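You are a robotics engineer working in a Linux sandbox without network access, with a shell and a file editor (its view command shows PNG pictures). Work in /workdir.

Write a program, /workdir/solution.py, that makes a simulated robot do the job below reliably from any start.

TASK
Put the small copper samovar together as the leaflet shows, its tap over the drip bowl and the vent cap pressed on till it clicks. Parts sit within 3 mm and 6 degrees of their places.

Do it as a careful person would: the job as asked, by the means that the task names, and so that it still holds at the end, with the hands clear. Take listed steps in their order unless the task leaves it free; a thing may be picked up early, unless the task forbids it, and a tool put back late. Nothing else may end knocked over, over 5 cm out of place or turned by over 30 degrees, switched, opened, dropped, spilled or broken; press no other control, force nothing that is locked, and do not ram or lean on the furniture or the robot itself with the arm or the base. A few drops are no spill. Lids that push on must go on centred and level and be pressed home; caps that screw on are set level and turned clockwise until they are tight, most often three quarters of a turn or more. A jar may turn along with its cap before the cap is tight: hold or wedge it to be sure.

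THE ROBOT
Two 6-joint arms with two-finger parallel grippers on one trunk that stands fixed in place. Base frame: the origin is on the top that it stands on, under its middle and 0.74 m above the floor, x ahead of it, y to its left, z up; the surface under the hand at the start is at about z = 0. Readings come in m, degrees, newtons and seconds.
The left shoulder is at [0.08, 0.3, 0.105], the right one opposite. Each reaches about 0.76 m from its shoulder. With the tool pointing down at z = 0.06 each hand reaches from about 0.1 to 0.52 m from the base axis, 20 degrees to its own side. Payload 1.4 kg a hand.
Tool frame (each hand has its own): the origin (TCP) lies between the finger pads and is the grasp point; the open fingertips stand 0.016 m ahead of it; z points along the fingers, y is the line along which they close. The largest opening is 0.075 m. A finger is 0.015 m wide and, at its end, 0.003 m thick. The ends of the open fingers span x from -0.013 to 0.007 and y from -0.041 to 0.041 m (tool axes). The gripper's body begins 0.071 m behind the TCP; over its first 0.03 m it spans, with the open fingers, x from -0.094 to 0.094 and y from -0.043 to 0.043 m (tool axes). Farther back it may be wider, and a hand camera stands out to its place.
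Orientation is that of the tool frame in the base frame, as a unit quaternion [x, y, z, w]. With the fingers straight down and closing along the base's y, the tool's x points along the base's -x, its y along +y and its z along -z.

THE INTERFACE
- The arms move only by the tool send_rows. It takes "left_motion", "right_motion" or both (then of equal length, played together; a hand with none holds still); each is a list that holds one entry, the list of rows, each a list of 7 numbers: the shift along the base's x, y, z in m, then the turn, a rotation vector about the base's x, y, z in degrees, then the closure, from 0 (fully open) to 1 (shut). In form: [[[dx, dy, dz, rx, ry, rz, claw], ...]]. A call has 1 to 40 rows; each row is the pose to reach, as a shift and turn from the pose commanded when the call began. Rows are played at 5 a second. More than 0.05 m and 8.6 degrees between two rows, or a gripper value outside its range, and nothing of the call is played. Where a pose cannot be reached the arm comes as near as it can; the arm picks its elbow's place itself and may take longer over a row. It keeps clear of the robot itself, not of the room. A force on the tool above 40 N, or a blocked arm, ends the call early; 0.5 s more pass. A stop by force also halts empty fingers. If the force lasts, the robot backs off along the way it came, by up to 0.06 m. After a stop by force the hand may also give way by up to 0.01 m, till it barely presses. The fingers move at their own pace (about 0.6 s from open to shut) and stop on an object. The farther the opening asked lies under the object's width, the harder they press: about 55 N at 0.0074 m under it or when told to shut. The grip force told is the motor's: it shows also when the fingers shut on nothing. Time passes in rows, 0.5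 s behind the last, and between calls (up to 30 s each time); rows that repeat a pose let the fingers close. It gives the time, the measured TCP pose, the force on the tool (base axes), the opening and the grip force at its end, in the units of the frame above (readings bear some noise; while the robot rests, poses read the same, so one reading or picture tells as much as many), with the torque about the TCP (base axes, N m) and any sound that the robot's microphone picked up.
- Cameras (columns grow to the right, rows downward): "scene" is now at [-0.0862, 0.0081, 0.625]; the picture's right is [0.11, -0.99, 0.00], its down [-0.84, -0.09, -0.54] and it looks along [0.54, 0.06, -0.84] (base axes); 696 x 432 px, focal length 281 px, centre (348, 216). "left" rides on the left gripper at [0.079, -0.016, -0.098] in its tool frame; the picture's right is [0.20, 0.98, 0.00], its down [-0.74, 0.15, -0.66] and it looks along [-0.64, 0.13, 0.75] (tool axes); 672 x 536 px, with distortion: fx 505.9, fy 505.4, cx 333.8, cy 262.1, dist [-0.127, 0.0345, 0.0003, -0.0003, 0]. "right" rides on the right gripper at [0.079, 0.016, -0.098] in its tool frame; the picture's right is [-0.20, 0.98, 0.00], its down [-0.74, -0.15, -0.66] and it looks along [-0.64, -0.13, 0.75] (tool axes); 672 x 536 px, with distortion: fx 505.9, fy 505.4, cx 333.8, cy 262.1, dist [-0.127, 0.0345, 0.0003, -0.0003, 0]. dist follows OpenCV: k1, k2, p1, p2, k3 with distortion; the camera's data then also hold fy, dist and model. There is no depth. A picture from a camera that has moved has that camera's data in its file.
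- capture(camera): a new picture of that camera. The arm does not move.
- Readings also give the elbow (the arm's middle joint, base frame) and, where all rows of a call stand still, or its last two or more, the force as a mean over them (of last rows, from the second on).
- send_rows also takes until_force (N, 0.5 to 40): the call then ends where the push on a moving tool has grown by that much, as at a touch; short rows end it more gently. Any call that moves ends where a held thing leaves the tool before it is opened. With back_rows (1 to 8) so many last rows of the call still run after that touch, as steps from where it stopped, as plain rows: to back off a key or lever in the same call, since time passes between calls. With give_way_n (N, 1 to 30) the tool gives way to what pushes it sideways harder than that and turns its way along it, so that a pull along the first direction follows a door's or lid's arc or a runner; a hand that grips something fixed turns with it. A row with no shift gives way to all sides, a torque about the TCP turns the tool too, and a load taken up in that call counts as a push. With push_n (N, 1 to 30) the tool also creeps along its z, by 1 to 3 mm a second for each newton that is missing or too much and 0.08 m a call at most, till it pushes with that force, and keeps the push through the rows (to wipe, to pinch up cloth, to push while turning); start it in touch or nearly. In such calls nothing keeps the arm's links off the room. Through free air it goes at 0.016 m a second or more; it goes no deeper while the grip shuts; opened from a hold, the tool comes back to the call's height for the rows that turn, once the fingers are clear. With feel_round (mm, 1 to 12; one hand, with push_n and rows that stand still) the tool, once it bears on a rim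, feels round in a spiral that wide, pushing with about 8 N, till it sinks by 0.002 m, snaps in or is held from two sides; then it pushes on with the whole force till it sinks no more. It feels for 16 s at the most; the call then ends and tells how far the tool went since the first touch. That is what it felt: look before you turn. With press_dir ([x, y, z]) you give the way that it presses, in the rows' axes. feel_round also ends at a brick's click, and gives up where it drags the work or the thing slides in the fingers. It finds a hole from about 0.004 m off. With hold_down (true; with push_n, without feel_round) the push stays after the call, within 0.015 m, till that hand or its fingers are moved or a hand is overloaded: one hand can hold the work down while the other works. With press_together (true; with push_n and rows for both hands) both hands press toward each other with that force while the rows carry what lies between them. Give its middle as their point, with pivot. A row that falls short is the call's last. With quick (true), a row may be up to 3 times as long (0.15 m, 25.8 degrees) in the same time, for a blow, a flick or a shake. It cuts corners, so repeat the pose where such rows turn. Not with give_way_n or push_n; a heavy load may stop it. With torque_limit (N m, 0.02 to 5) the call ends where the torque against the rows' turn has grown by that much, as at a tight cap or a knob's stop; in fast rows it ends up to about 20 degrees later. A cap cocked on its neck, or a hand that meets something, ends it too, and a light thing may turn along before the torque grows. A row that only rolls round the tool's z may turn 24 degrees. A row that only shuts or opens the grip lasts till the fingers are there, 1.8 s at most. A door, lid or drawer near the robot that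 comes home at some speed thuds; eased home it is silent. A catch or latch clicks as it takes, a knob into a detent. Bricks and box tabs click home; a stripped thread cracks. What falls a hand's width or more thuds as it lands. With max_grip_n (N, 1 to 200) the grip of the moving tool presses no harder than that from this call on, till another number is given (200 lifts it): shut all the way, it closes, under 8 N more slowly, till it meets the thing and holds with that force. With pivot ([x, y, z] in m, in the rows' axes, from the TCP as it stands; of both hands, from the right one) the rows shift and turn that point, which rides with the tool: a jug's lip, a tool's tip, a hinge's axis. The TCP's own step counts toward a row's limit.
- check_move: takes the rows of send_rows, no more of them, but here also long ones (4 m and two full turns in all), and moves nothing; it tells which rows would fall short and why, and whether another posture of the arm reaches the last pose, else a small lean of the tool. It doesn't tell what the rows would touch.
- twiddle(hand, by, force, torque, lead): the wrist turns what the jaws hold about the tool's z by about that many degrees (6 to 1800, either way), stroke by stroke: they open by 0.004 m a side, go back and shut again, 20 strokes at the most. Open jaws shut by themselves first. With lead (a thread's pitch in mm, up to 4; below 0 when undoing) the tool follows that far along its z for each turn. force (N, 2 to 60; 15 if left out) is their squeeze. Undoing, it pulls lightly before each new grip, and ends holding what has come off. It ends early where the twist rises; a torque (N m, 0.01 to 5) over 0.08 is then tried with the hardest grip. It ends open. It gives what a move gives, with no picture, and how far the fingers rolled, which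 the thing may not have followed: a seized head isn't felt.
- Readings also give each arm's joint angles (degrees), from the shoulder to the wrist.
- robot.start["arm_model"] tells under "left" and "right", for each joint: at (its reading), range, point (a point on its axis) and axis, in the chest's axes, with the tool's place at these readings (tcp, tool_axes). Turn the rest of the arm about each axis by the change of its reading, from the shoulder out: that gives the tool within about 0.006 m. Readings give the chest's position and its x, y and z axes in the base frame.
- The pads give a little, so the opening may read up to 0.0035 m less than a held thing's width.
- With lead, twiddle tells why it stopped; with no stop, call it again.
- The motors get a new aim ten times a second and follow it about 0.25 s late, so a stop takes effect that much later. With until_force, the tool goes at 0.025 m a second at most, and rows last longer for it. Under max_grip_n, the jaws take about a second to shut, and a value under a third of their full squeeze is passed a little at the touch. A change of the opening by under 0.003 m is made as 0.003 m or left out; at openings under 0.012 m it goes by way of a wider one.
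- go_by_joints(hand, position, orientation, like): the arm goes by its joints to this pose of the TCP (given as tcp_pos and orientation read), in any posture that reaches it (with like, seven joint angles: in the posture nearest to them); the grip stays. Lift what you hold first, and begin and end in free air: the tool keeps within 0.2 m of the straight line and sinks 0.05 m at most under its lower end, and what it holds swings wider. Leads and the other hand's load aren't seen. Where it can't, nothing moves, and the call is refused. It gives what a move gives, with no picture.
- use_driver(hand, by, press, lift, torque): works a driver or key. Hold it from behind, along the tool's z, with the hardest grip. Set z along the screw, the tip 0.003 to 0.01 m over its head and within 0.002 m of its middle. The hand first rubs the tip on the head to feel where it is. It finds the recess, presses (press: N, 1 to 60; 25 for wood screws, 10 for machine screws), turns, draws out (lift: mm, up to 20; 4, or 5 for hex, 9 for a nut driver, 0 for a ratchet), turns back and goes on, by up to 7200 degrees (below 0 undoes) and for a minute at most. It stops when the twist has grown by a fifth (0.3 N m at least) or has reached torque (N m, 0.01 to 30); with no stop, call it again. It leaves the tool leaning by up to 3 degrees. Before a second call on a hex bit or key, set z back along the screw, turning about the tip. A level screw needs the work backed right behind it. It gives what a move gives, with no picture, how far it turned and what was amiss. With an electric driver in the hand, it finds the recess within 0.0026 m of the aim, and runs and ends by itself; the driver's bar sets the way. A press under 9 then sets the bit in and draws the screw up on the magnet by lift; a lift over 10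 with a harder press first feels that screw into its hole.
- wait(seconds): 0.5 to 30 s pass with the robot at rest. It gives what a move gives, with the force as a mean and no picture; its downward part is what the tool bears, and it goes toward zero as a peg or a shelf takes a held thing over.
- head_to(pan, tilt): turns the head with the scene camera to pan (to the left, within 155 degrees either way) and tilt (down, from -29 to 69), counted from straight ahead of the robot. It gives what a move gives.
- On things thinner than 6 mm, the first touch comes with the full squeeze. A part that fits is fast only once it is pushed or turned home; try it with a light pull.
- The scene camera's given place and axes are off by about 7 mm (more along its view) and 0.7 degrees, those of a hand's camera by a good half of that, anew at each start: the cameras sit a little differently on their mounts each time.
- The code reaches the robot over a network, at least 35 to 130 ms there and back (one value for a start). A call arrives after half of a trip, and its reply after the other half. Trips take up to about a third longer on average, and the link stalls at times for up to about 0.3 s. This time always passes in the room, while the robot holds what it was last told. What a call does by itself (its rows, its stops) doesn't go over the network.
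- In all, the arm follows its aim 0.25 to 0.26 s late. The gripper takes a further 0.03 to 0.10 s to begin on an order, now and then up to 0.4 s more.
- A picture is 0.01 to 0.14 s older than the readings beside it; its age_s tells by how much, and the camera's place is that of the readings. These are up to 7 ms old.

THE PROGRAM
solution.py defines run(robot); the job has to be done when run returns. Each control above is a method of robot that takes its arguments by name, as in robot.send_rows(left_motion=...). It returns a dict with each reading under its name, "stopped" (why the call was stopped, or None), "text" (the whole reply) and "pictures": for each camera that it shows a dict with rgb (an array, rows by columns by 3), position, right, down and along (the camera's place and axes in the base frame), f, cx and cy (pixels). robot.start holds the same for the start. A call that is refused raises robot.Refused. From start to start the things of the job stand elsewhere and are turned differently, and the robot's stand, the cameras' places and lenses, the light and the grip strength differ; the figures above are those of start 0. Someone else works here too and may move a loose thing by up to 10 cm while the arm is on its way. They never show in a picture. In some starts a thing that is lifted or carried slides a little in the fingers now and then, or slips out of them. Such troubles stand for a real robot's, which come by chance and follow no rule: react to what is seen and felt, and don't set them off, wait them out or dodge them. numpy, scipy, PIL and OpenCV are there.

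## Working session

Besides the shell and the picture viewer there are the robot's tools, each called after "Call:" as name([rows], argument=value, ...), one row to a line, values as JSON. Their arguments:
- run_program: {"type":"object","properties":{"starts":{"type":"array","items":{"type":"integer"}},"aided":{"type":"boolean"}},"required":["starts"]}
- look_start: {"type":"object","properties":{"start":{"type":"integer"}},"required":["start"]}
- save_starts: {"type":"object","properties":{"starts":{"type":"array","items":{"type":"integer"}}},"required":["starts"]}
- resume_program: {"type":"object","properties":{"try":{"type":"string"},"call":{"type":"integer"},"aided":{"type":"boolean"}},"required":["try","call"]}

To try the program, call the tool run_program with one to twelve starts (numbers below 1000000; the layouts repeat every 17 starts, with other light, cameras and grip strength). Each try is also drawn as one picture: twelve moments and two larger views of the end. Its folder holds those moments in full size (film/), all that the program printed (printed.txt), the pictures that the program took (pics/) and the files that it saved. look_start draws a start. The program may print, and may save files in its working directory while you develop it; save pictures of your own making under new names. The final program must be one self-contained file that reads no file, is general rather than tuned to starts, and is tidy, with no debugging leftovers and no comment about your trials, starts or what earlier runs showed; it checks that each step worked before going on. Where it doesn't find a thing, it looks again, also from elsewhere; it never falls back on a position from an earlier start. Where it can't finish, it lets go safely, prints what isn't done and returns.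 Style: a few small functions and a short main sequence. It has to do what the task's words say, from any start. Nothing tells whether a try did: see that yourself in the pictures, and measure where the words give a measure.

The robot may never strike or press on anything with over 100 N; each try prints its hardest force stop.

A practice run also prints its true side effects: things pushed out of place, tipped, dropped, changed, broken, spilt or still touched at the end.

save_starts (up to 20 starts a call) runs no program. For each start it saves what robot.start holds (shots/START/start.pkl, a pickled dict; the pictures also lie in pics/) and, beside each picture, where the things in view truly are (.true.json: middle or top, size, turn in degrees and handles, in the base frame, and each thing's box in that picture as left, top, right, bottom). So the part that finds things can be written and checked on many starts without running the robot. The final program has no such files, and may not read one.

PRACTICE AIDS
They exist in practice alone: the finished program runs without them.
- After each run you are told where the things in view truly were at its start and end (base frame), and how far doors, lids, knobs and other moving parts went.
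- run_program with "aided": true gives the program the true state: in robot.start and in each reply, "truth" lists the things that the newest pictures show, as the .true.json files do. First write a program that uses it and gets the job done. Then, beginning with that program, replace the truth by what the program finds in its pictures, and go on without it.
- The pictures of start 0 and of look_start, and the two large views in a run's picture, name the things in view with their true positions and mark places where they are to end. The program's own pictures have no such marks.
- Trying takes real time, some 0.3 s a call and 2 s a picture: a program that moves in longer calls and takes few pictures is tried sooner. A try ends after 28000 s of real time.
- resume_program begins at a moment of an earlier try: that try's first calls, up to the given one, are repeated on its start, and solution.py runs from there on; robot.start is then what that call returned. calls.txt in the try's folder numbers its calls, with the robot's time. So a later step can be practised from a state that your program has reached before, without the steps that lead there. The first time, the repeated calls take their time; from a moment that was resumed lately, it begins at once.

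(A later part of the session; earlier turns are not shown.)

```bash
cd /workdir && cat src/1_geometry.py src/2_parts.py
```

```text
"""Puts the small copper samovar together, in the order of its leaflet.

Every part has a small solid model whose outline is fitted to the pictures. One Kalman filter holds where the parts
are and how far each arm and hand camera lies from its readings. A planner picks the hand, the grip and the way.
Lengths are in m (models in mm), angles in radians, and poses are 4 x 4 matrices in the base frame.
"""
from collections import namedtuple
from contextlib import suppress
from itertools import chain, product

import cv2
import numpy as np
from numpy.linalg import inv, norm
from scipy.linalg import block_diag
from scipy.sparse.csgraph import dijkstra
from scipy.spatial import ConvexHull, cKDTree
from scipy.spatial.transform import Rotation

MM, DEG = 1e-3, np.pi / 180
X, Y, Z = range(3)


class Trouble(Exception):
    """A step did not work out."""


# ---------------------------------------------------------------- poses

def unit(v):
    return v / np.maximum(norm(v, axis=-1, keepdims=True), 1e-12)


def pose(p=(0, 0, 0), R=np.eye(3)):
    T = np.zeros(np.broadcast_shapes(np.shape(p)[:-1], np.shape(R)[:-2]) + (4, 4))
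    T[..., :3, :3], T[..., :3, 3], T[..., 3, 3] = R, p, 1
    return T


def shift(x=0., y=0., z=0.):
    return pose(np.stack(np.broadcast_arrays(x, y, z), -1))


def turn(axis, angle):
    T = shift(np.zeros(np.shape(angle)))
    i, j = (axis + 1) % 3, (axis + 2) % 3
    T[..., i, i] = T[..., j, j] = np.cos(angle)
    T[..., j, i], T[..., i, j] = np.sin(angle), -np.sin(angle)
    return T


def apply(T, points):
    return points @ T[..., :3, :3].swapaxes(-1, -2) + T[..., None, :3, 3]


def nudge(step):
    """The pose for a shift and a rotation vector; twist undoes it."""
    return pose(step[..., :3], Rotation.from_rotvec(step[..., 3:]).as_matrix())


def twist(T):
    return np.concatenate([T[..., :3, 3], Rotation.from_matrix(T[..., :3, :3]).as_rotvec()], -1)


def adjoint(T):
    """Carries small twists out of the frame T."""
    R = T[:3, :3]
    return np.block([[R, np.cross(T[:3, 3], R.T).T], [0 * R, R]])


def spread(mm, degrees):
    """The covariance of a pose, from its standard deviations."""
    return np.diag(np.r_[np.ones(3) * mm * MM, np.ones(3) * degrees * DEG] ** 2)


def yaw_of(T):
    return np.arctan2(T[1, 0] - T[0, 1], T[0, 0] + T[1, 1])


def tilt_of(T):
    return np.arccos(np.clip(T[..., 2, 2], -1, 1))


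def upright(T):
    return pose(T[:3, 3]) @ turn(Z, yaw_of(T))


# ---------------------------------------------------------------- solids

def ring(radius, step):
    a = np.linspace(0, 2 * np.pi, max(8, int(2 * np.pi * radius / step)), endpoint=False)
    return np.c_[np.cos(a), np.sin(a), 0 * a]


def between(a, b, step):
    n = max(1, round(norm(b - a) / step))
    return a + np.outer((np.arange(n) + .5) / n, b - a)


class Lathe:
    """A turned solid. Its profile (r, z) runs counterclockwise; a third number says whether that ring shows."""

    def __init__(self, profile, at=(0, 0, 0), axis=(0, 0, 1)):
        self.rz = np.array([p[:2] for p in profile]) * MM
        z = unit(np.array(axis, float))
        x = unit(np.cross([0, 1, 0] if abs(z[1]) < .9 else [0, 0, 1], z))
        self.T = pose(np.array(at) * MM, np.c_[x, np.cross(z, x), z])
        self.back = inv(self.T)
        self.run = np.diff(self.rz, axis=0)
        self.normal = unit(self.run[:, ::-1] * [1, -1])
        bend = (self.normal[1:] * self.normal[:-1]).sum(1)
        self.shows = [p[2] if len(p) > 2 else b < .82 for p, b in zip(profile[1:], bend)]

    def cloud(self, step):
        rings = np.vstack([self.rz] + [between(a, b, step) for a, b in zip(self.rz, self.rz[1:])])
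        return apply(self.T, np.vstack([ring(r, step) * r + [0, 0, z] for r, z in rings]))

    def edges(self, eye, step):
        """Points and directions of the lines that face the eye."""
        e = apply(self.back, eye)[0]
        points, ways = [], []
        for i, (r, z) in enumerate(self.rz[1:-1]):
            u = ring(r, step)
            a, b = (nr * (u @ e - r) + nz * (e[2] - z) > 0 for nr, nz in self.normal[i:i + 2])
            u = u[a | b if self.shows[i] else a ^ b]
            points.append(u * r + [0, 0, z])
            ways.append(u[:, [1, 0, 2]] * [-1, 1, 0])
        for (r, z), (dr, dz), (nr, nz) in zip(self.rz, self.run, self.normal):
            cos = (nr * r + nz * (z - e[2])) / max(nr * norm(e[:2]), 1e-9)
            if nr > .05 and abs(cos) < .97 and np.hypot(dr, dz) > step / 2:
                for a in np.arctan2(e[1], e[0]) + np.arccos(cos) * np.array([1, -1]):
                    u = np.array([np.cos(a), np.sin(a), 0])
                    start, way = r * u + [0, 0, z], dr * u + [0, 0, dz]
                    points.append(between(start, start + way, step))
                    ways.append(unit(way) + 0 * points[-1])
        return apply(self.T, np.vstack(points)), np.vstack(ways) @ self.T[:3, :3].T

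    def hit(self, eye, points):
        """How far along each ray from the eye to a point the solid is first met (1 is at the point)."""
        e = apply(self.back, eye)[0]
        v = (apply(self.back, points) - e)[:, None]
        (nr, nz), (r0, z0) = self.normal.T, self.rz[:-1].T
        k0, k1 = nr * r0 - nz * (e[2] - z0), -nz * v[..., 2]
        a = nr ** 2 * (v[..., :2] ** 2).sum(-1) - k1 ** 2
        b = nr ** 2 * (v[..., :2] @ e[:2]) - k0 * k1
        root = np.sqrt(np.maximum(b * b - a * (nr ** 2 * (e[:2] @ e[:2]) - k0 ** 2), 0))
        t = np.array([-b + root, -b - root]) / np.where(abs(a) < 1e-14, 1e-14, a)
        met = e + t[..., None] * v
        dr, dz = np.hypot(met[..., 0], met[..., 1]) - r0, met[..., 2] - z0
        along = (dr * self.run[:, 0] + dz * self.run[:, 1]) / (self.run ** 2).sum(1)
        real = (t > 0) & (along >= 0) & (along <= 1) & (abs(nr * dr + nz * dz) < 1e-6)
        return np.where(real, t, np.inf).min((0, 2))


class Block:
    """The convex hull of some corners; one that isn't drawn only hides what lies behind it."""

    def __init__(self, corners, drawn=True):
        hull = ConvexHull(np.array(corners) * MM)
        self.corners, self.faces, self.planes = hull.points, hull.simplices, hull.equations
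        self.lines = [(np.delete(face, k), i, j) for i, face in enumerate(self.faces)
                      for k, j in enumerate(hull.neighbors[i])
                      if drawn and i < j and self.planes[i, :3] @ self.planes[j, :3] < .9995]

    def cloud(self, step):
        faces = self.corners[self.faces]
        return np.vstack([self.corners] + [between(a, p, step) for a, b, c in faces for p in between(b, c, step)])

    def edges(self, eye, step):
        front = self.planes @ np.r_[eye, 1] > 0
        points, ways = [np.zeros((0, 3))], [np.zeros((0, 3))]
        for (a, b), i, j in self.lines:
            if front[i] ^ front[j] or front[i] and self.planes[i, :3] @ self.planes[j, :3] < .5:
                points.append(between(self.corners[a], self.corners[b], step))
                ways.append(unit(self.corners[b] - self.corners[a]) + 0 * points[-1])
        return np.vstack(points), np.vstack(ways)

    def hit(self, eye, points):
        rate = (points - eye) @ self.planes[:, :3].T
        t = -(self.planes @ np.r_[eye, 1]) / np.where(abs(rate) < 1e-12, 1e-12, rate)
        enter, leave = np.where(rate < 0, t, -np.inf).max(1), np.where(rate >= 0, t, np.inf).min(1)
        return np.where((enter < leave) & (enter > 0), enter, np.inf)


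def box(xs, ys, zs, drawn=False):
    return Block([(x, y, z) for x in xs for y in ys for z in zs], drawn)


def tube(radius, *path):
    lengths = norm(np.diff(path, axis=0), axis=1)
    return [Lathe([(0, 0), (radius, 0, 0), (radius, n, 0), (0, n)], a, np.subtract(b, a))
            for a, b, n in zip(path, path[1:], lengths)]


def hidden(solids, eye, points):
    limit = 1 - .7 * MM / norm(points - eye, axis=1)
    return np.any([solid.hit(eye, points) < limit for solid in solids], 0)


def cloud(solids, step):
    """Points on the surface, about one in each cube of that size."""
    points = np.vstack([solid.cloud(step) for solid in solids])
    return points[np.unique(np.round(points / step), axis=0, return_index=True)[1]]


# ---------------------------------------------------------------- the samovar's parts

TRAY_FLOOR, WIDEST, TAKE, LET_GO = 6 * MM, 75 * MM, 13 * MM, 10 * MM
HEADINGS = np.arange(24) * 15 * DEG
TURNS = turn(Z, HEADINGS)


class Part:
    """A part's frame stands at the middle of its underside; on the finished samovar all x axes point to the back.

    Its mark is a patch of colour: a tint, a radius and a height. It sits at seat on its parent and first meets it
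    entry above that; from there it may still have to snap down. It is taken across width (for each of the HEADINGS,
    0 where it can't be), with the fingertips at one of the heights in tips. It is the same after each 1 / folds of a
    turn, and if it can lie on its side, its axis is then lying high.
    """

    def __init__(self, name, solids, mark, parent=None, seat=(0, 0, 0), entry=0, width=0, tips=(0,),
                 folds=len(HEADINGS), lying=0, snap=0):
        self.name, self.solids, self.parent, self.folds = name, solids, parent, folds
        self.mark, self.under = (mark[0], mark[1] * MM, mark[2] * MM), [parent, *parent.under] if parent else []
        self.seat, self.entry, self.snap, self.lying = np.array(seat) * MM, entry * MM, snap * MM, lying * MM
        self.widths = np.resize(width, len(HEADINGS)) * MM
        self.gaps = self.widths + TAKE
        self.cloud, self.sparse = cloud(solids, 2.5 * MM), cloud(solids, 12 * MM)
        self.middle = np.array([0, 0, self.cloud[:, 2].max() / 2])
        self.radius = norm(self.cloud[:, :2], axis=1).max()
        self.turns = TURNS[::len(HEADINGS) // folds]
        pitches = np.arange(-80, 131, 10) if lying else np.arange(-40, 71, 10)
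        pitch, tip = (grid.ravel() for grid in np.meshgrid(pitches * DEG, np.array(tips) * MM))
        beyond = 4 * MM * abs(np.sin(pitch)) ** (4 if lying else 1)
        height = tip + 6 * MM * abs(np.sin(pitch)) + np.where(pitch < np.pi / 2, beyond, 4 * MM) * np.cos(pitch)
        grips = shift(z=height) @ turn(Y, np.pi - pitch)
        self.grips = TURNS @ grips[:, None] @ shift(z=beyond - 14 * MM)[:, None]
        self.awkward = np.minimum(((pitch - 15 * DEG) / (35 * DEG)) ** 2, 4) + (tip > tip[0])
        self.failed, self.doubt = np.zeros((2, *self.grips.shape[:2])), np.zeros((6, 6))
        self.T, self.base, self.decoys = None, None, []
        self.sure = self.missed = self.flat = self.fast = False
        self.leans = np.r_[[shift()], pose(self.middle) @ TURNS[::4] @ turn(Y, 13 * DEG) @ inv(TURNS[::4])
                           @ pose(-self.middle)]
        self.sides = TURNS[:24 * (lying > 0)] @ shift(z=self.lying) @ turn(Y, np.pi / 2) @ pose(-self.middle)
        self.rests = np.r_[self.leans, TURNS[1:12 * (folds == 2)]]

    def where(self):
        """Its pose T counts from its base: the arm that holds it, the parent that it sits on, or nothing."""
        return self.base.where() @ self.T if self.base else self.T

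    def bounds(self):
        return apply(self.where(), self.middle)[0], self.radius

    @property
    def known(self):
        return self.T is not None and (not self.fast or self.parent.known)

    @property
    def held(self):
        return self.base not in (None, self.parent)

    @property
    def seated(self):
        return self.base is self.parent

    @property
    def done(self):
        return self.seated and not self.snap

    def home(self):
        """Where it belongs: on its parent as that now stands, and turned halfway from that to how that should stand."""
        if not self.parent:
            return upright(self.T)
        should = self.parent.home()
        stands = self.parent.where() if self.parent.seated else should
        askew = yaw_of(inv(should) @ stands) * (self.parent.folds == 1)
        return pose(apply(stands, self.seat)[0], should[:3, :3]) @ turn(Z, askew / 2)

    def stray(self, mm, degrees, rise=.3, tilt=.2):
        """A covariance for its pose; a turn that can't be seen is left out."""
        return spread(np.r_[mm, mm, rise], np.r_[tilt, tilt, degrees if self.folds < len(HEADINGS) else 0])


def foot_solids():
    return [Lathe([(0, 0), (62, 0), (62, 3.3), (49.2, 3.3), (48, 8.1, 1), (34.2, 14.9, 0), (31.2, 21.8, 0),
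                   (31.2, 41.1, 0), (33, 43.4), (25.8, 43.4, 1), (24.3, 41.6, 1), (24.3, 22), (0, 22)]),
            Lathe([(0, 0), (34, 0), (34, 3.3), (20.3, 3.3), (20.3, 9.1), (19.8, 9.1), (17.6, 7.5), (17.6, 3.3),
                   (0, 3.3)], (-108, 0, 0)),
            box((-50, -85), (-26, 26), (0, 4.8))]


def tank_solids():
    solids = [Lathe([(0, 0), (24.2, 0), (24.2, 5), (44.2, 19.3, 0), (53.4, 35.9, 0), (56.1, 53, 0), (56.1, 79.2),
                     (58.6, 79.2), (58.6, 89.5), (54.9, 89.5), (54.9, 50), (40, 25), (19.8, 25), (19.8, 125.5, 0),
                     (16.7, 127.6, 1), (16.7, 60), (0, 60)]),
              Lathe([(0, 25.3), (9.8, 25.3), (9.8, 45.1), (6.2, 45.1, 1), (5, 43.7, 1), (5, 32), (0, 32)], (-84, 0, 0)),
              *tube(3.9, (-50, 0, 36.1), (-78, 0, 36.1)),
              *tube(3.7, (-90, 0, 33.3), (-101.6, 0, 30.9), (-107.2, 0, 27.9), (-107.2, 0, 16.2))]
    for y in (1, -1):
        solids.append(Lathe([(0, -19), (5.5, -19), (5.5, 19), (0, 19)], (0, 78.9 * y, 76.7), (1, 0, 0)))
        for x in (17, -17):
            solids += tube(2.2, (x, 53 * y, 55.1), (x, 74.6 * y, 59.7), (x, 78.9 * y, 73))
    return solids


def key_solids():
    corners = np.arange(7) * 2 * np.pi / 7
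    return [Lathe([(0, 0), (3.6, 0), (4.5, 1.8), (4.5, 14), (8.9, 14), (8.9, 16.9), (3, 19.9), (0, 19.9)]),
            Block([(x, 14.6 * np.sin(a), 30.8 + 12.6 * np.cos(a)) for x in (-2.8, 2.8) for a in corners])]


def lid_solids():
    knob = [(0, 8), (2.4, 8), (6.7, 15.8, 0), (7, 22.1), (2.8, 26.3), (0, 26.3)]
    return [Lathe([(20.5, 23.4), (20.5, 0), (54, 0), (54, 5.4), (60, 5.4), (60, 8.4), (26, 10.4), (26, 23.4),
                   (20.5, 23.4), (20.5, 0)]),
            Lathe(knob, (0, 47, 0)), Lathe(knob, (0, -47, 0)),
            Lathe([(0, 8), (4, 8), (4, 16.7), (0, 16.7)], (43, 0, 0))]


def teapot_solids():
    return [Lathe([(0, 0), (22, 0), (22, 7.7), (30.6, 15.3, 0), (36.7, 23, 1), (36.6, 31.4, 1), (34, 39.3, 0),
                   (23, 45.3), (23, 51.2, 1), (23, 54.6, 1), (23, 55.4, 0), (19.6, 55.4), (18.5, 54, 0), (18.5, 43.6),
                   (30, 30), (0, 12)]),
            *tube(4.4, (0, 33, 22.3), (0, 49.7, 29.6), (0, 54.3, 45.3), (0, 62, 51.3)),
            *tube(3.9, (0, -28, 41), (0, -51.5, 45.3), (0, -58.9, 40.3), (0, -60.2, 29.5), (0, -55.1, 21.5),
                  (0, -33, 17.4))]


def samovar():
    """The parts in the leaflet's order."""
    foot = Part('foot', foot_solids(), ('warm', 62, 15), folds=1)
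    grate = Part('grate', [Lathe([(0, 0), (23, 0), (23, 3.8), (6, 3.8), (6, 20.8), (5, 22), (0, 22)])],
                 ('dark', 23, 4), foot, (0, 0, 22), entry=22, width=12, tips=(8, 13))
    bowl = Part('drip bowl', [Lathe([(0, 0), (15.8, 0), (15.8, 6.8), (27, 13.4), (27, 25.3), (24.4, 25.3), (24.4, 12.6),
                                     (0, 10)])],
                ('brass', 27, 20), foot, (-108, 0, 4), entry=6, width=54, tips=(10, 15))
    tank = Part('tank', tank_solids(), ('warm', 62, 70), foot, (0, 0, 34), entry=10, width=39.6, tips=(94, 106),
                folds=1)
    key = Part('tap key', key_solids(), ('brass', 13, 24), tank, (-84, 0, 32), entry=14,
               width=[28, 0, 0, 0, 0, 0, 5.6, 0, 0, 0, 0, 0], tips=(21, 28), folds=2, lying=6)
    lid = Part('lid', lid_solids(), ('warm', 60, 9), tank, (0, 0, 84), entry=44, width=52, tips=(12,), folds=1)
    cap = Part('vent cap', [Lathe([(0, 9), (4.3, 9, 0), (4.3, 1.5, 1), (5.6, 0, 0), (7.6, 0), (7.6, 13.8), (3, 18),
                                   (0, 18)])],
               ('brass', 8, 11), lid, (43, 0, 12), entry=5, width=15.2, tips=(4, 7), lying=7.6, snap=3)
    crown = Part('crown', [Lathe([(16.2, 28), (16.2, 20), (21.4, 20), (21.4, 0), (25.8, 0), (25.8, 20, 0), (29.8, 26),
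                                  (29.8, 35.9), (24.8, 35.9), (23, 33.8), (23, 28), (16.2, 28), (16.2, 20)])],
                 ('brass', 32, 24), tank, (0, 0, 108), entry=20, width=59.6, tips=(20, 25))
    teapot = Part('teapot', teapot_solids(), ('pale', 37, 35), crown, (0, 0, 28), entry=8, width=46, tips=(46.5,),
                  folds=1)
    infuser = Part('infuser', [Lathe([(0, 0), (17.1, 0), (17.8, .6), (17.8, 29.4), (23, 29.4), (23, 38.4), (16, 38.4),
                                      (14.8, 36.2), (14.8, 2.7), (0, 2.7)])],
                   ('pale', 23, 33), teapot, (0, 0, 26), entry=30, width=46, tips=(30.5,))
    top = Part('teapot lid', [Lathe([(0, 0), (13.5, 0), (13.5, 5.6), (23, 5.6), (23, 7.6), (5.8, 13), (6.8, 22.5),
                                     (3.9, 25.5), (0, 25.5)])],
               ('blue', 7, 19), infuser, (0, 0, 33), entry=6, width=13.6, tips=(13,))
    return [foot, grate, bowl, tank, key, lid, cap, crown, teapot, infuser, top]


def furniture():
    """The tray's rim, the wooden block on it, and the ledge with the leaflet, from the tray's middle."""
    rim = [box((x - 4, x + 4), (-310, 310), (0, 15)) for x in (-161, 161)]
    rim += [box((-165, 165), (y - 4, y + 4), (0, 15)) for y in (-306, 306)]
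    leaflet = Block([(x, y, z) for x, z in ((225, 60), (245, 60), (420, 325)) for y in (-260, 260)])
    return np.vstack([cloud(rim + [box((-129, -91), (-144, -107), (0, 21))], 3 * MM),
                      cloud([box((208, 260), (-600, 600), (0, 60)), leaflet], 12 * MM)])
```

```bash
cd /workdir && cat src/3_vision.py src/4_survey.py src/4_z_arm.py
```

```text
# ---------------------------------------------------------------- fitting models to pictures

# The share of an outline that meets edges, the log odds for that, the pose, what the edges tell of it, the turn taken.
Fit = namedtuple('Fit', 'score merit T told turn')


class View:
    """A picture with its lens and its edges."""
    COUNT, SHARP, WORTH = 60, .7, 2

    def __init__(self, picture):
        self.rgb = np.asarray(picture['rgb'], np.float32)
        self.size = np.array(self.rgb.shape[1::-1])
        self.f = np.array([picture['f'], picture.get('fy', picture['f'])])
        self.centre = np.array([picture['cx'], picture['cy']])
        self.dist = np.array(picture.get('dist', np.zeros(5)), float)
        axes = np.c_[picture['right'], picture['down'], picture['along']]
        self.T = pose(picture['position'], Rotation.from_matrix(axes).as_matrix())
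        smooth = cv2.GaussianBlur(16 * np.sqrt(self.rgb + 10), (0, 0), .8)
        self.gx, self.gy = cv2.Sobel(smooth, -1, 1, 0, scale=.125), cv2.Sobel(smooth, -1, 0, 1, scale=.125)
        self.bearings = np.array([self.evidence(a) for a in np.arange(8) * np.pi / 8])

    def evidence(self, angle):
        """A half-size map of the edges that face this way, less what clutter alone would give."""
        c, s = np.float32([np.cos(angle), np.sin(angle)])
        across, along = norm(c * self.gx + s * self.gy, axis=-1), norm(c * self.gy - s * self.gx, axis=-1)
        edges = cv2.pyrDown(cv2.dilate(self.sureness(across, along), np.ones((3, 3))))
        return edges - .6 * cv2.blur(edges, (15, 15))

    @staticmethod
    def sureness(across, along):
        clean = np.maximum(across - 2 * along, 0) ** 2
        return clean / (clean + 9)

    def project(self, points):
        x, y = (points[:, :2] / np.maximum(points[:, 2:], .01)).T
        k1, k2, p1, p2, k3 = self.dist
        r2 = np.minimum(x * x + y * y, 1.5)
        g = 1 + r2 * (k1 + r2 * (k2 + r2 * k3)) + 2 * (p1 * y + p2 * x)
        return np.c_[x * g + p2 * r2, y * g + p1 * r2] * self.f + self.centre

    def shows(self, points):
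        px = self.project(points)
        return ((px > 3) & (px < self.size - 4)).all(1) & (points[:, 2] > .02)

    def outline(self, solids, T, screens=(), gap=4):
        """The visible lines of solids at T (camera frame), as points and directions about gap pixels apart."""
        eye = inv(T)[:3, 3]
        points, ways = (np.vstack(x) for x in zip(*(s.edges(eye, gap * norm(eye) / self.f[0]) for s in solids)))
        keep = self.shows(apply(T, points))
        for others, at in [(solids, T), *screens]:
            back = inv(at)
            keep[keep] = ~hidden(others, back[:3, 3], apply(back @ T, points[keep]))
        return points[keep], ways[keep]

    def share(self, solids, T, screens):
        """How much of the outline the screens leave in view."""
        return len(self.outline(solids, T, screens)[0]) / max(len(self.outline(solids, T)[0]), 1)

    def trace(self, T, points, ways):
        """The pixels of outline points, and the normals there."""
        px = self.project(apply(T, points))
        tangent = unit(self.project(apply(T, points + 1e-4 * ways)) - px)
        return px, tangent[:, ::-1] * [1, -1]

    def rates(self, T, points, normals):
        """How many pixels the points move along their normals for a twist of the solid."""
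        seen = apply(T, points)
        g = normals * self.f / seen[:, 2:]
        g = np.c_[g, -(g * seen[:, :2]).sum(1) / seen[:, 2]] @ T[:3, :3]
        return np.c_[g, np.cross(points, g)]

    def snap(self, px, normals, sigma):
        """The way along each normal to the likeliest edge, and a weight for it."""
        steps = np.arange(-int(2.5 * sigma + 2), int(2.5 * sigma + 2) + 1)
        at = np.float32(px[:, None] + steps[:, None] * normals[:, None])
        gx, gy = (cv2.remap(g, at[..., 0], at[..., 1], cv2.INTER_LINEAR) for g in (self.gx, self.gy))
        nx, ny = normals.T[..., None, None]
        across, along = norm(gx * nx + gy * ny, axis=-1), norm(gy * nx - gx * ny, axis=-1)
        a, b, c = across[:, :-2], across[:, 1:-1], across[:, 2:]
        way = steps[1:-1] + np.clip(.5 * (a - c) / np.minimum(a - 2 * b + c, -1e-6), -1, 1)
        weight = ((b >= a) & (b > c)) * self.sureness(b, along[:, 1:-1]) * np.exp(-.5 * (way / sigma) ** 2)
        best = np.arange(len(px)), weight.argmax(1)
        return way[best], weight[best]

    def slide(self, px, normals, reach):
        """How well an outline meets the edges for each shift within reach pixels, and those shifts."""
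        r = int(reach / 2) + 1
        maps = np.pad(self.bearings, ((0, 0), (r, r), (r, r)))
        facing = np.round(np.arctan2(normals[:, 1], normals[:, 0]) * 8 / np.pi).astype(int) % 8
        total = sum(maps[k, v:v + 2 * r + 1, u:u + 2 * r + 1] for (u, v), k in zip(np.int32(px / 2 + .5), facing))
        return total / (len(px) + 10), 2 * np.stack(np.meshgrid(*[np.arange(-r, r + 1)] * 2), -1)

    def refine(self, solids, T, guess, stiffness, screens):
        """Pulls the outline onto the edges, against a spring toward the guess. Near points count as one."""
        for i, sigma in enumerate((3, 3, 2, 2, 1.3, 1.3, 1, 1)):
            if i % 3 == 0:
                points, ways = self.outline(solids, T, screens)
            if len(points) < 15:
                return Fit(0., -np.inf, T, 0 * stiffness, None)
            px, normals = self.trace(T, points, ways)
            way, weight = self.snap(px, normals, sigma)
            J, count = self.rates(T, points, normals), 1 / (1 / len(points) + 1 / self.COUNT)
            pull = J.T * weight * count / len(points) / (self.SHARP * sigma) ** 2
            T = T @ nudge(np.linalg.solve(pull @ J + stiffness, pull @ way - stiffness @ twist(inv(guess) @ T)))
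        score, miss = weight.sum() / (len(weight) + 5), twist(inv(guess) @ T)
        return Fit(score, self.WORTH * count * (score - .3) - miss @ stiffness @ miss / 2, T, pull @ J, None)

    def hunches(self, solids, middle, guess, cov, screens):
        """Rough poses at which the outline meets edges, each with a score."""
        seen = apply(guess, middle)[0]
        ray, far = unit(seen) @ guess[:3, :3], norm(seen)
        J = np.r_[self.rates(guess, np.array([middle, middle]), np.eye(2)), [np.r_[ray, np.cross(middle, ray)]]]
        S = J @ cov @ J.T
        gain, layers = cov @ J.T @ inv(S), int(50 * S[2, 2] ** .5 / far + .5)
        rarity = inv(S + np.diag([2, 2, (.02 * far) ** 2]))
        for depth in np.arange(-layers, layers + 1) * .04 * far:
            T = guess @ nudge(gain @ [0, 0, depth])
            points, ways = self.outline(solids, T, screens, 6)
            if len(points) >= 10:
                score, moves = self.slide(*self.trace(T, points, ways), 3.5 * max(S[0, 0], S[1, 1]) ** .5 + 2)
                moves = np.dstack([moves, np.full(score.shape, depth)])
                score = score - .004 * (moves @ rarity * moves).sum(-1)
                peaks = score >= cv2.dilate(score, np.ones((5, 5)))
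                for k in np.argsort(-score[peaks])[:3]:
                    yield score[peaks][k], guess @ nudge(gain @ moves[peaks][k])

    def facing(self, solids, T, screens, angles=np.arange(90) * 4 * DEG):
        """The turn about its axis at which the smaller solids on a body meet edges best, and by what margin."""
        turns, scores = turn(Z, angles), []
        for other in T @ turns:
            points, ways = self.outline(solids[1:], other, [*screens, (solids[:1], T)], 3)
            scores.append((self.snap(*self.trace(other, points, ways), 2)[1] - .35).sum() if len(points) else 0)
        best = np.argmax(scores)
        rivals = np.cos(angles - angles[best]) < np.cos(np.ptp(angles) / 16)
        return turns[best], scores[best] - np.max(scores, where=rivals, initial=0)

    def locate(self, solids, middle, guess, cov, screens=(), turns=np.eye(4)[None], tries=4):
        """The best fit near the guess, or near the guess after one of the turns; with the turn that it took."""
        found = []
        for other in turns:
            back = adjoint(inv(other))
            start, doubt = guess @ other, back @ cov @ back.T
            found += [(score, T, start, inv(doubt), other)
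                      for score, T in self.hunches(solids, middle, start, doubt, screens)]
        found = [(1, guess, guess, inv(cov), np.eye(4))] + sorted(found, key=lambda f: -f[0])[:tries]
        return max([self.refine(solids, *f[1:4], screens)._replace(turn=f[4]) for f in found], key=lambda f: f.merit)


# ---------------------------------------------------------------- searching by colour

CELL = 2.5 * MM
GRID = np.stack(np.meshgrid(np.arange(-.02, .64, CELL), np.arange(-.75, .75, CELL), [0.], indexing='ij'), -1)[:, :, 0]
TRAY_SIZE, TRAY_SHADE, TABLE_REACH = np.array([.33, .62]), np.array([-.8, -.51, -.54]), .53


def ramp(value, zero, one):
    return np.clip((value - zero) / (one - zero), 0, 1)


class Survey:
    """The tints in an eye's last picture, laid out over the table."""

    def __init__(self, eye, tray=None):
        self.view, self.back = eye.view, inv(eye.camera(eye.error))
        logs = np.log(cv2.GaussianBlur(self.view.rgb, (0, 0), .6) + 8)
        ground = self.lay_out(logs, 12 * MM)
        self.tray = self.find_tray(ground) if tray is None else tray
        local = apply(inv(self.tray), GRID)[..., :2]
        self.on_table = (local[..., 0] < .21) & (abs(local[..., 1]) < TABLE_REACH)
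        shade = (abs(local) < TRAY_SIZE / 2).all(-1)[..., None] * TRAY_SHADE
        ground = (ground - shade)[self.on_table & (ground[..., 0] > 0)]
        r, g, b = np.float32(logs - np.median(ground if len(ground) else logs[0], 0)).transpose(2, 0, 1)
        bright, warm, green = (r + g + b) / 3, r - b, g - (r + b) / 2
        plain = ramp(green, .1, .05)
        self.tints = {'warm': ramp(warm, .25, .5), 'brass': ramp(warm, .15, .4) * ramp(green, .08, .14),
                      'blue': plain * ramp(warm, -.2, -.4),
                      'pale': plain * ramp(warm, -.02, -.08) * ramp(bright, -1.1, -.65),
                      'dark': plain * ramp(abs(warm), .2, .1) * ramp(bright, -.35, -.6)}

    def lay_out(self, image, height):
        seen = apply(self.back, GRID.reshape(-1, 3) + [0, 0, height])
        px = np.where(self.view.shows(seen)[:, None], self.view.project(seen), -9).reshape(len(GRID), -1, 2)
        return cv2.remap(image, np.float32(px), None, cv2.INTER_LINEAR)

    @staticmethod
    def find_tray(ground):
        ground = ground - np.median(ground[ground[..., 0] > 0], 0)
        green = np.uint8(ground[..., 1:].min(-1) - ground[..., 0] > .13)
        green = cv2.morphologyEx(green, cv2.MORPH_OPEN, np.ones((7, 7)))
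        count, labels, stats, _ = cv2.connectedComponentsWithStats(green)
        if count < 2:
            raise Trouble('the tray is nowhere to be seen')
        middle, _, angle = cv2.minAreaRect(np.int32(np.argwhere(labels == 1 + stats[1:, 4].argmax())))
        return pose(GRID[0, 0] + CELL * np.r_[middle, 0]) @ turn(Z, ((angle + 45) % 90 - 45) * DEG)

    def cover(self, points, radii, tints=None):
        """Leaves balls of those radii round the points out of the search for those tints, or for all."""
        seen, mask = apply(self.back, points), np.ones(self.view.size[::-1], np.uint8)
        sizes = radii * self.view.f[0] * norm(seen, axis=1) / np.maximum(seen[:, 2], .05) ** 2
        for px, size in zip(self.view.project(seen)[seen[:, 2] > .05], sizes[seen[:, 2] > .05]):
            cv2.circle(mask, (round(px[0]), round(px[1])), int(size + 1), 0, -1)
        for tint in tints or self.tints:
            self.tints[tint] *= mask

    def blobs(self, part, count):
        """The best places for the part by its tint: how well each stands out, and where it is."""
        tint, radius, height = part.mark
        plan = self.lay_out(self.tints[tint], height + TRAY_FLOOR / 2)
        near, far = (cv2.GaussianBlur(plan, (0, 0), k * radius / CELL) for k in (.55, 1.1))
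        score = 2 * (near - far)
        peaks = (score >= cv2.dilate(score, np.ones((int(radius / CELL) * 2 + 1,) * 2)))
        peaks &= self.on_table & (score > .2)
        return [(score[peaks][k], GRID[peaks][k]) for k in np.argsort(-score[peaks])[:count]]

    def tinted(self, part, T):
        """How much of the part's tint shows where it would be at T (camera frame)."""
        tint, radius, height = part.mark
        disc = np.vstack([ring(r, radius / 4) * r for r in radius * np.array([.25, .55, .85])])
        px = self.view.project(apply(T, np.array([0, 0, height])) + disc @ self.back[:3, :3].T)
        return cv2.remap(self.tints[tint], np.float32(px[None]), None, cv2.INTER_LINEAR).mean()


# ---------------------------------------------------------------- the robot

LOW, HIGH = np.array([[-148, -88, 28, -88, -75, -118], [148, 118, 175, 88, 75, 118]]) * DEG
FINGER = [(12.7, -6, 5.9, .1, 2.8), (-14.3, -26.9, 6, .1, 7.5), (-49, -57.4, 7, 5.7, 21.2), (-71, -75, 8, 2, 24)]
TIP = np.array([5.9, 0, 12.7]) * MM
TRUNK = [Lathe([(0, 0), (55, 0), (55, 20), (35, 70), (0, 70)]), *tube(30, (0, 0, 0), (-150, 0, 600))]
PEDESTAL = [Lathe([(0, 0), (55, 0), (55, 150), (0, 150)]), box((-40, 40), (-105, 105), (0, 12))]


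def finger_solids(gap):
    """Both fingers in the tool frame; FINGER lists cross sections as z, x from and to, y from and to."""
    return [Block([(x, side * (y + gap / MM / 2), z) for z, *span in sections for x in span[:2] for y in span[2:]])
            for side in (1, -1) for sections in (FINGER[:2], FINGER[1:])]


def hand_balls(gap, side):
    """Centres and radii of balls that fill the fingers, and with some margin the gripper and its camera."""
    balls = [(x, y, -91, 31, 0) for x in (-76, -40, -4) for y in (-42, 0, 42)]
    balls += [(-44, 0, -125, 45, 0), (-44, 0, -166, 45, 0), (25, 0, -115, 24, 0), (55, 8 * side, -108, 24, 0),
              (82, 16 * side, -103, 27, 0)]
    for x, z, r in ((-26, -22, 7), (-38, -34, 11), (-50, -44, 11), (-63, -53, 12), (-82, -62, 17)):
        balls += [(x, way * r, z, r, way) for way in (1, -1)]
    for z in (14, 9, 3, -4, -13, -24, -38, -54):
        x0, x1, y0, y1 = (np.interp(-z, [-s[0] for s in FINGER], [s[k] for s in FINGER]) for k in range(1, 5))
        r = (y1 - y0) / 2
        balls += [(x, way * (y0 + r), z, r, way) for x in np.linspace(x0 + r, x1 - r, 4) for way in (1, -1)]
    balls = np.array(balls)
    return balls[:, :3] * MM + np.multiply.outer(gap, balls[:, 4:] * [0, .5, 0]), balls[:, 3] * MM


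def rates(function, error):
    """How the pose that the function gives twists with each entry of the error."""
    return twist(inv(function(error)) @ function(error + 1e-6 * np.eye(len(error)))).T / 1e-6


class Head:
    """The scene camera, and how far it lies from its given place."""

    def __init__(self, robot):
        self.robot, self.error, self.doubt = robot, np.zeros(6), spread(np.r_[5, 5, 9], .6)

    def picture(self):
        self.view = View(self.robot.capture(camera='scene')['pictures']['scene'])

    def camera(self, error):
        return self.view.T @ nudge(error)


class Arm:
    """An arm with its gripper and camera.

    Its error holds the joints' zero offsets and twists of the tool (a drift that changes with the posture), of the
    camera's mount and of the arm's stand.
    """
    DRIFT, STIFFNESS = spread(.5, .12), np.array([300, 300, 300, 11, 11, 11])

    def __init__(self, robot, name):
        self.robot, self.name, self.side = robot, name, -1 if name == 'left' else 1
        self.base = shift(*robot.start['arm_model'][name]['point'][0][:2])
        self.error = np.zeros(24)
        self.doubt = block_diag(np.diag(np.r_[1.2, .8, .8, 3.5, 1.5, 2] * DEG) ** 2, self.DRIFT,
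                                spread(np.r_[4, 4, 5], .3), spread(np.r_[8, 4, 4], np.r_[.4, .8, .4]))
        self.sounds = ''
        self.note(robot.start)
        self.aim, self.gap, self.load, self.span, self.way_out = self.reading, WIDEST, None, 0, None
        self.mount = inv(self.reading) @ View(robot.start['pictures'][name]).T
        self.q_seen = self.q

    def note(self, reply):
        self.reply, self.opening = reply, reply[self.name + '_opening']
        self.sounds += str(reply.get('heard') or '')
        self.reading = pose(reply[self.name + '_tcp_pos'],
                            Rotation.from_quat(reply[self.name + '_orientation']).as_matrix())
        self.q = self.solve(self.reading)

    def frames(self, q):
        """The poses of the upper arm, the forearm, the wrist and the tool."""
        upper = self.base @ turn(Z, q[..., 0]) @ shift(.02, 0, .105) @ turn(Y, q[..., 1])
        fore = upper @ shift(z=.264) @ turn(Y, q[..., 2])
        wrist = fore @ shift(-.06, 0, .245) @ turn(Y, q[..., 3])
        tool = wrist @ shift(z=.074) @ turn(X, q[..., 4]) @ turn(Z, q[..., 5]) @ shift(.044, 0, .1663)
        return upper, fore, wrist, tool

    def solve(self, T):
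        """The joint angles for a tool pose; where it is too far off, the elbow comes out below its range."""
        W = inv(self.base) @ T @ shift(-.044, 0, -.1663)
        yaw = np.arctan2(W[..., 1, 3], W[..., 0, 3])
        W = turn(Z, -yaw) @ W
        lean = np.arctan2(W[..., 0, 2], W[..., 2, 2]) % (2 * np.pi)
        r, z = W[..., 0, 3] - .02 - .074 * np.sin(lean), W[..., 2, 3] - .105 - .074 * np.cos(lean)
        upper, fore = .264, np.hypot(.06, .245)
        bend = np.arccos(np.clip((r * r + z * z - upper ** 2 - fore ** 2) / (2 * upper * fore), -1, 1))
        shoulder = np.arctan2(r, z) - np.arctan2(fore * np.sin(bend), upper + fore * np.cos(bend))
        elbow = bend + np.arctan2(.06, .245)
        return np.stack([yaw, shoulder, elbow, lean - shoulder - elbow, -np.arcsin(np.clip(W[..., 1, 2], -1, 1)),
                         np.arctan2(W[..., 1, 0], W[..., 1, 1])], -1)

    def tool(self, error=None, q=None):
        """Where the tool truly is."""
        error, q = self.error if error is None else error, self.q if q is None else q
        stand = self.base @ nudge(error[..., 18:]) @ inv(self.base)
        return stand @ self.frames(q + error[..., :6])[3] @ nudge(error[..., 6:12])

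    where = tool

    def joints(self, T):
        """The joint readings at which the tool truly is at T."""
        stand = self.base @ nudge(self.error[18:]) @ inv(self.base)
        return self.solve(inv(stand) @ T @ inv(nudge(self.error[6:12]))) - self.error[:6]

    def camera(self, error):
        return self.tool(error) @ self.mount @ nudge(error[..., 12:18])

    def picture(self):
        self.view = View(self.robot.capture(camera=self.name)['pictures'][self.name])
        self.q = self.solve(pose(self.reading[:3, 3], (self.view.T @ inv(self.mount))[:3, :3]))

    def balls(self, q, gap):
        """Centres and radii of balls round the hand and the links, and the hand's distance from the upper arm."""
        upper, fore, wrist, _ = self.frames(q + self.error[:6])
        centres, radii = hand_balls(gap, self.side)
        centres = apply(self.tool(q=q), centres)
        local = apply(inv(upper), centres)
        local[..., 2] -= np.clip(local[..., 2], 0, .264)
        links = [apply(fore, np.array([[0, 0, 0], [-.04, 0, .06], [-.06, 0, .12], [-.06, 0, .18], [-.06, 0, .245]])),
                 apply(wrist, np.array([[.04, 0, .074]])), apply(upper, np.array([[0, 0, .15], [0, 0, .21]]))]
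        return (np.concatenate([centres, *links], -2), np.r_[radii, [.05] * 8],
                (norm(local, axis=-1) - radii).min(-1) - .05)

    def play(self, poses, rest=1, **options):
        """Sends the tool through poses as the readings count them."""
        claw = float(np.clip(1 - self.gap / WIDEST, 0, 1))
        poses = [*poses, *[poses[-1]] * rest]
        for first in range(0, len(poses), 20):
            part = np.array(poses[first:first + 20])
            rows = np.c_[part[:, :3, 3] - self.aim[:3, 3], twist(part @ inv(self.aim))[:, 3:] / DEG, [claw] * len(part)]
            try:
                self.note(self.robot.send_rows(**{self.name + '_motion': [rows.tolist()]}, **options))
            except self.robot.Refused as refusal:
                raise Trouble(refusal)
            self.aim = part[-1]
            if self.reply['stopped']:
                self.aim = self.reading
                raise Trouble(self.reply['stopped'])
            if 'out of reach' in self.reply['text'] and norm((self.aim - self.reading)[:3, 3]) > .02:
                self.aim = self.reading
                raise Trouble(f'the {self.name} arm fell short')

    def swing(self, *postures):
        """Goes straight in the joints from one posture to the next."""
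        if norm((self.aim - self.reading)[:3, 3]) > 9 * MM:
            self.aim = self.reading
        poses, last = [], self.solve(self.aim)
        for q in postures:
            way = self.frames(np.linspace(last, q, 50))[3]
            steps = twist(inv(way[:-1]) @ way[1:])
            rows = int(49 * max(norm(steps[:, :3], axis=1).max() / .04, norm(steps[:, 3:], axis=1).max() / .13)) + 1
            poses += [*self.frames(np.linspace(last, q, rows + 1)[1:])[3], way[-1]]
            last = q
        self.play(poses, rest=2)

    def steer(self, T, step=.02, **options):
        """Takes the tool straight to where it truly is at T, allowing for how far it now lags its aim."""
        want = self.frames(self.joints(T))[3]
        way = np.r_[want[:3, 3] - self.reading[:3, 3], twist(want @ inv(self.frames(self.q)[3]))[3:]]
        rows = int(max(norm(way[:3]) / step, norm(way[3:]) / .1)) + 1
        moves = nudge(np.linspace(0 * way, way, rows + 1)[1:])
        self.play(pose(self.aim[:3, 3] + moves[:, :3, 3], moves[:, :3, :3] @ self.aim[:3, :3]), **options)

    def move(self, way, **options):
        self.steer(pose(way) @ self.tool(), **options)

    def bear_on(self, point, force, way):
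        """Shifts the aim that way, and on by as much as the soft joints need for this much more force at the point."""
        J = self.reading[:3, :3] @ rates(lambda q: self.frames(q)[3] @ pose(point), self.q)[:3]
        self.play([pose(way) @ self.frames(self.solve(self.aim) + force @ J / self.STIFFNESS)[3]])

    def withdraw(self):
        """Leaves a tight place in a straight line."""
        T, self.way_out = self.way_out, None
        if T is not None:
            self.steer(T, step=.015)

    def holds(self):
        return abs(self.opening + 1.5 * MM - self.span) < 3.5 * MM

    def grip(self, gap, **options):
        self.gap = gap
        self.play([self.aim], rest=2, **options)
```

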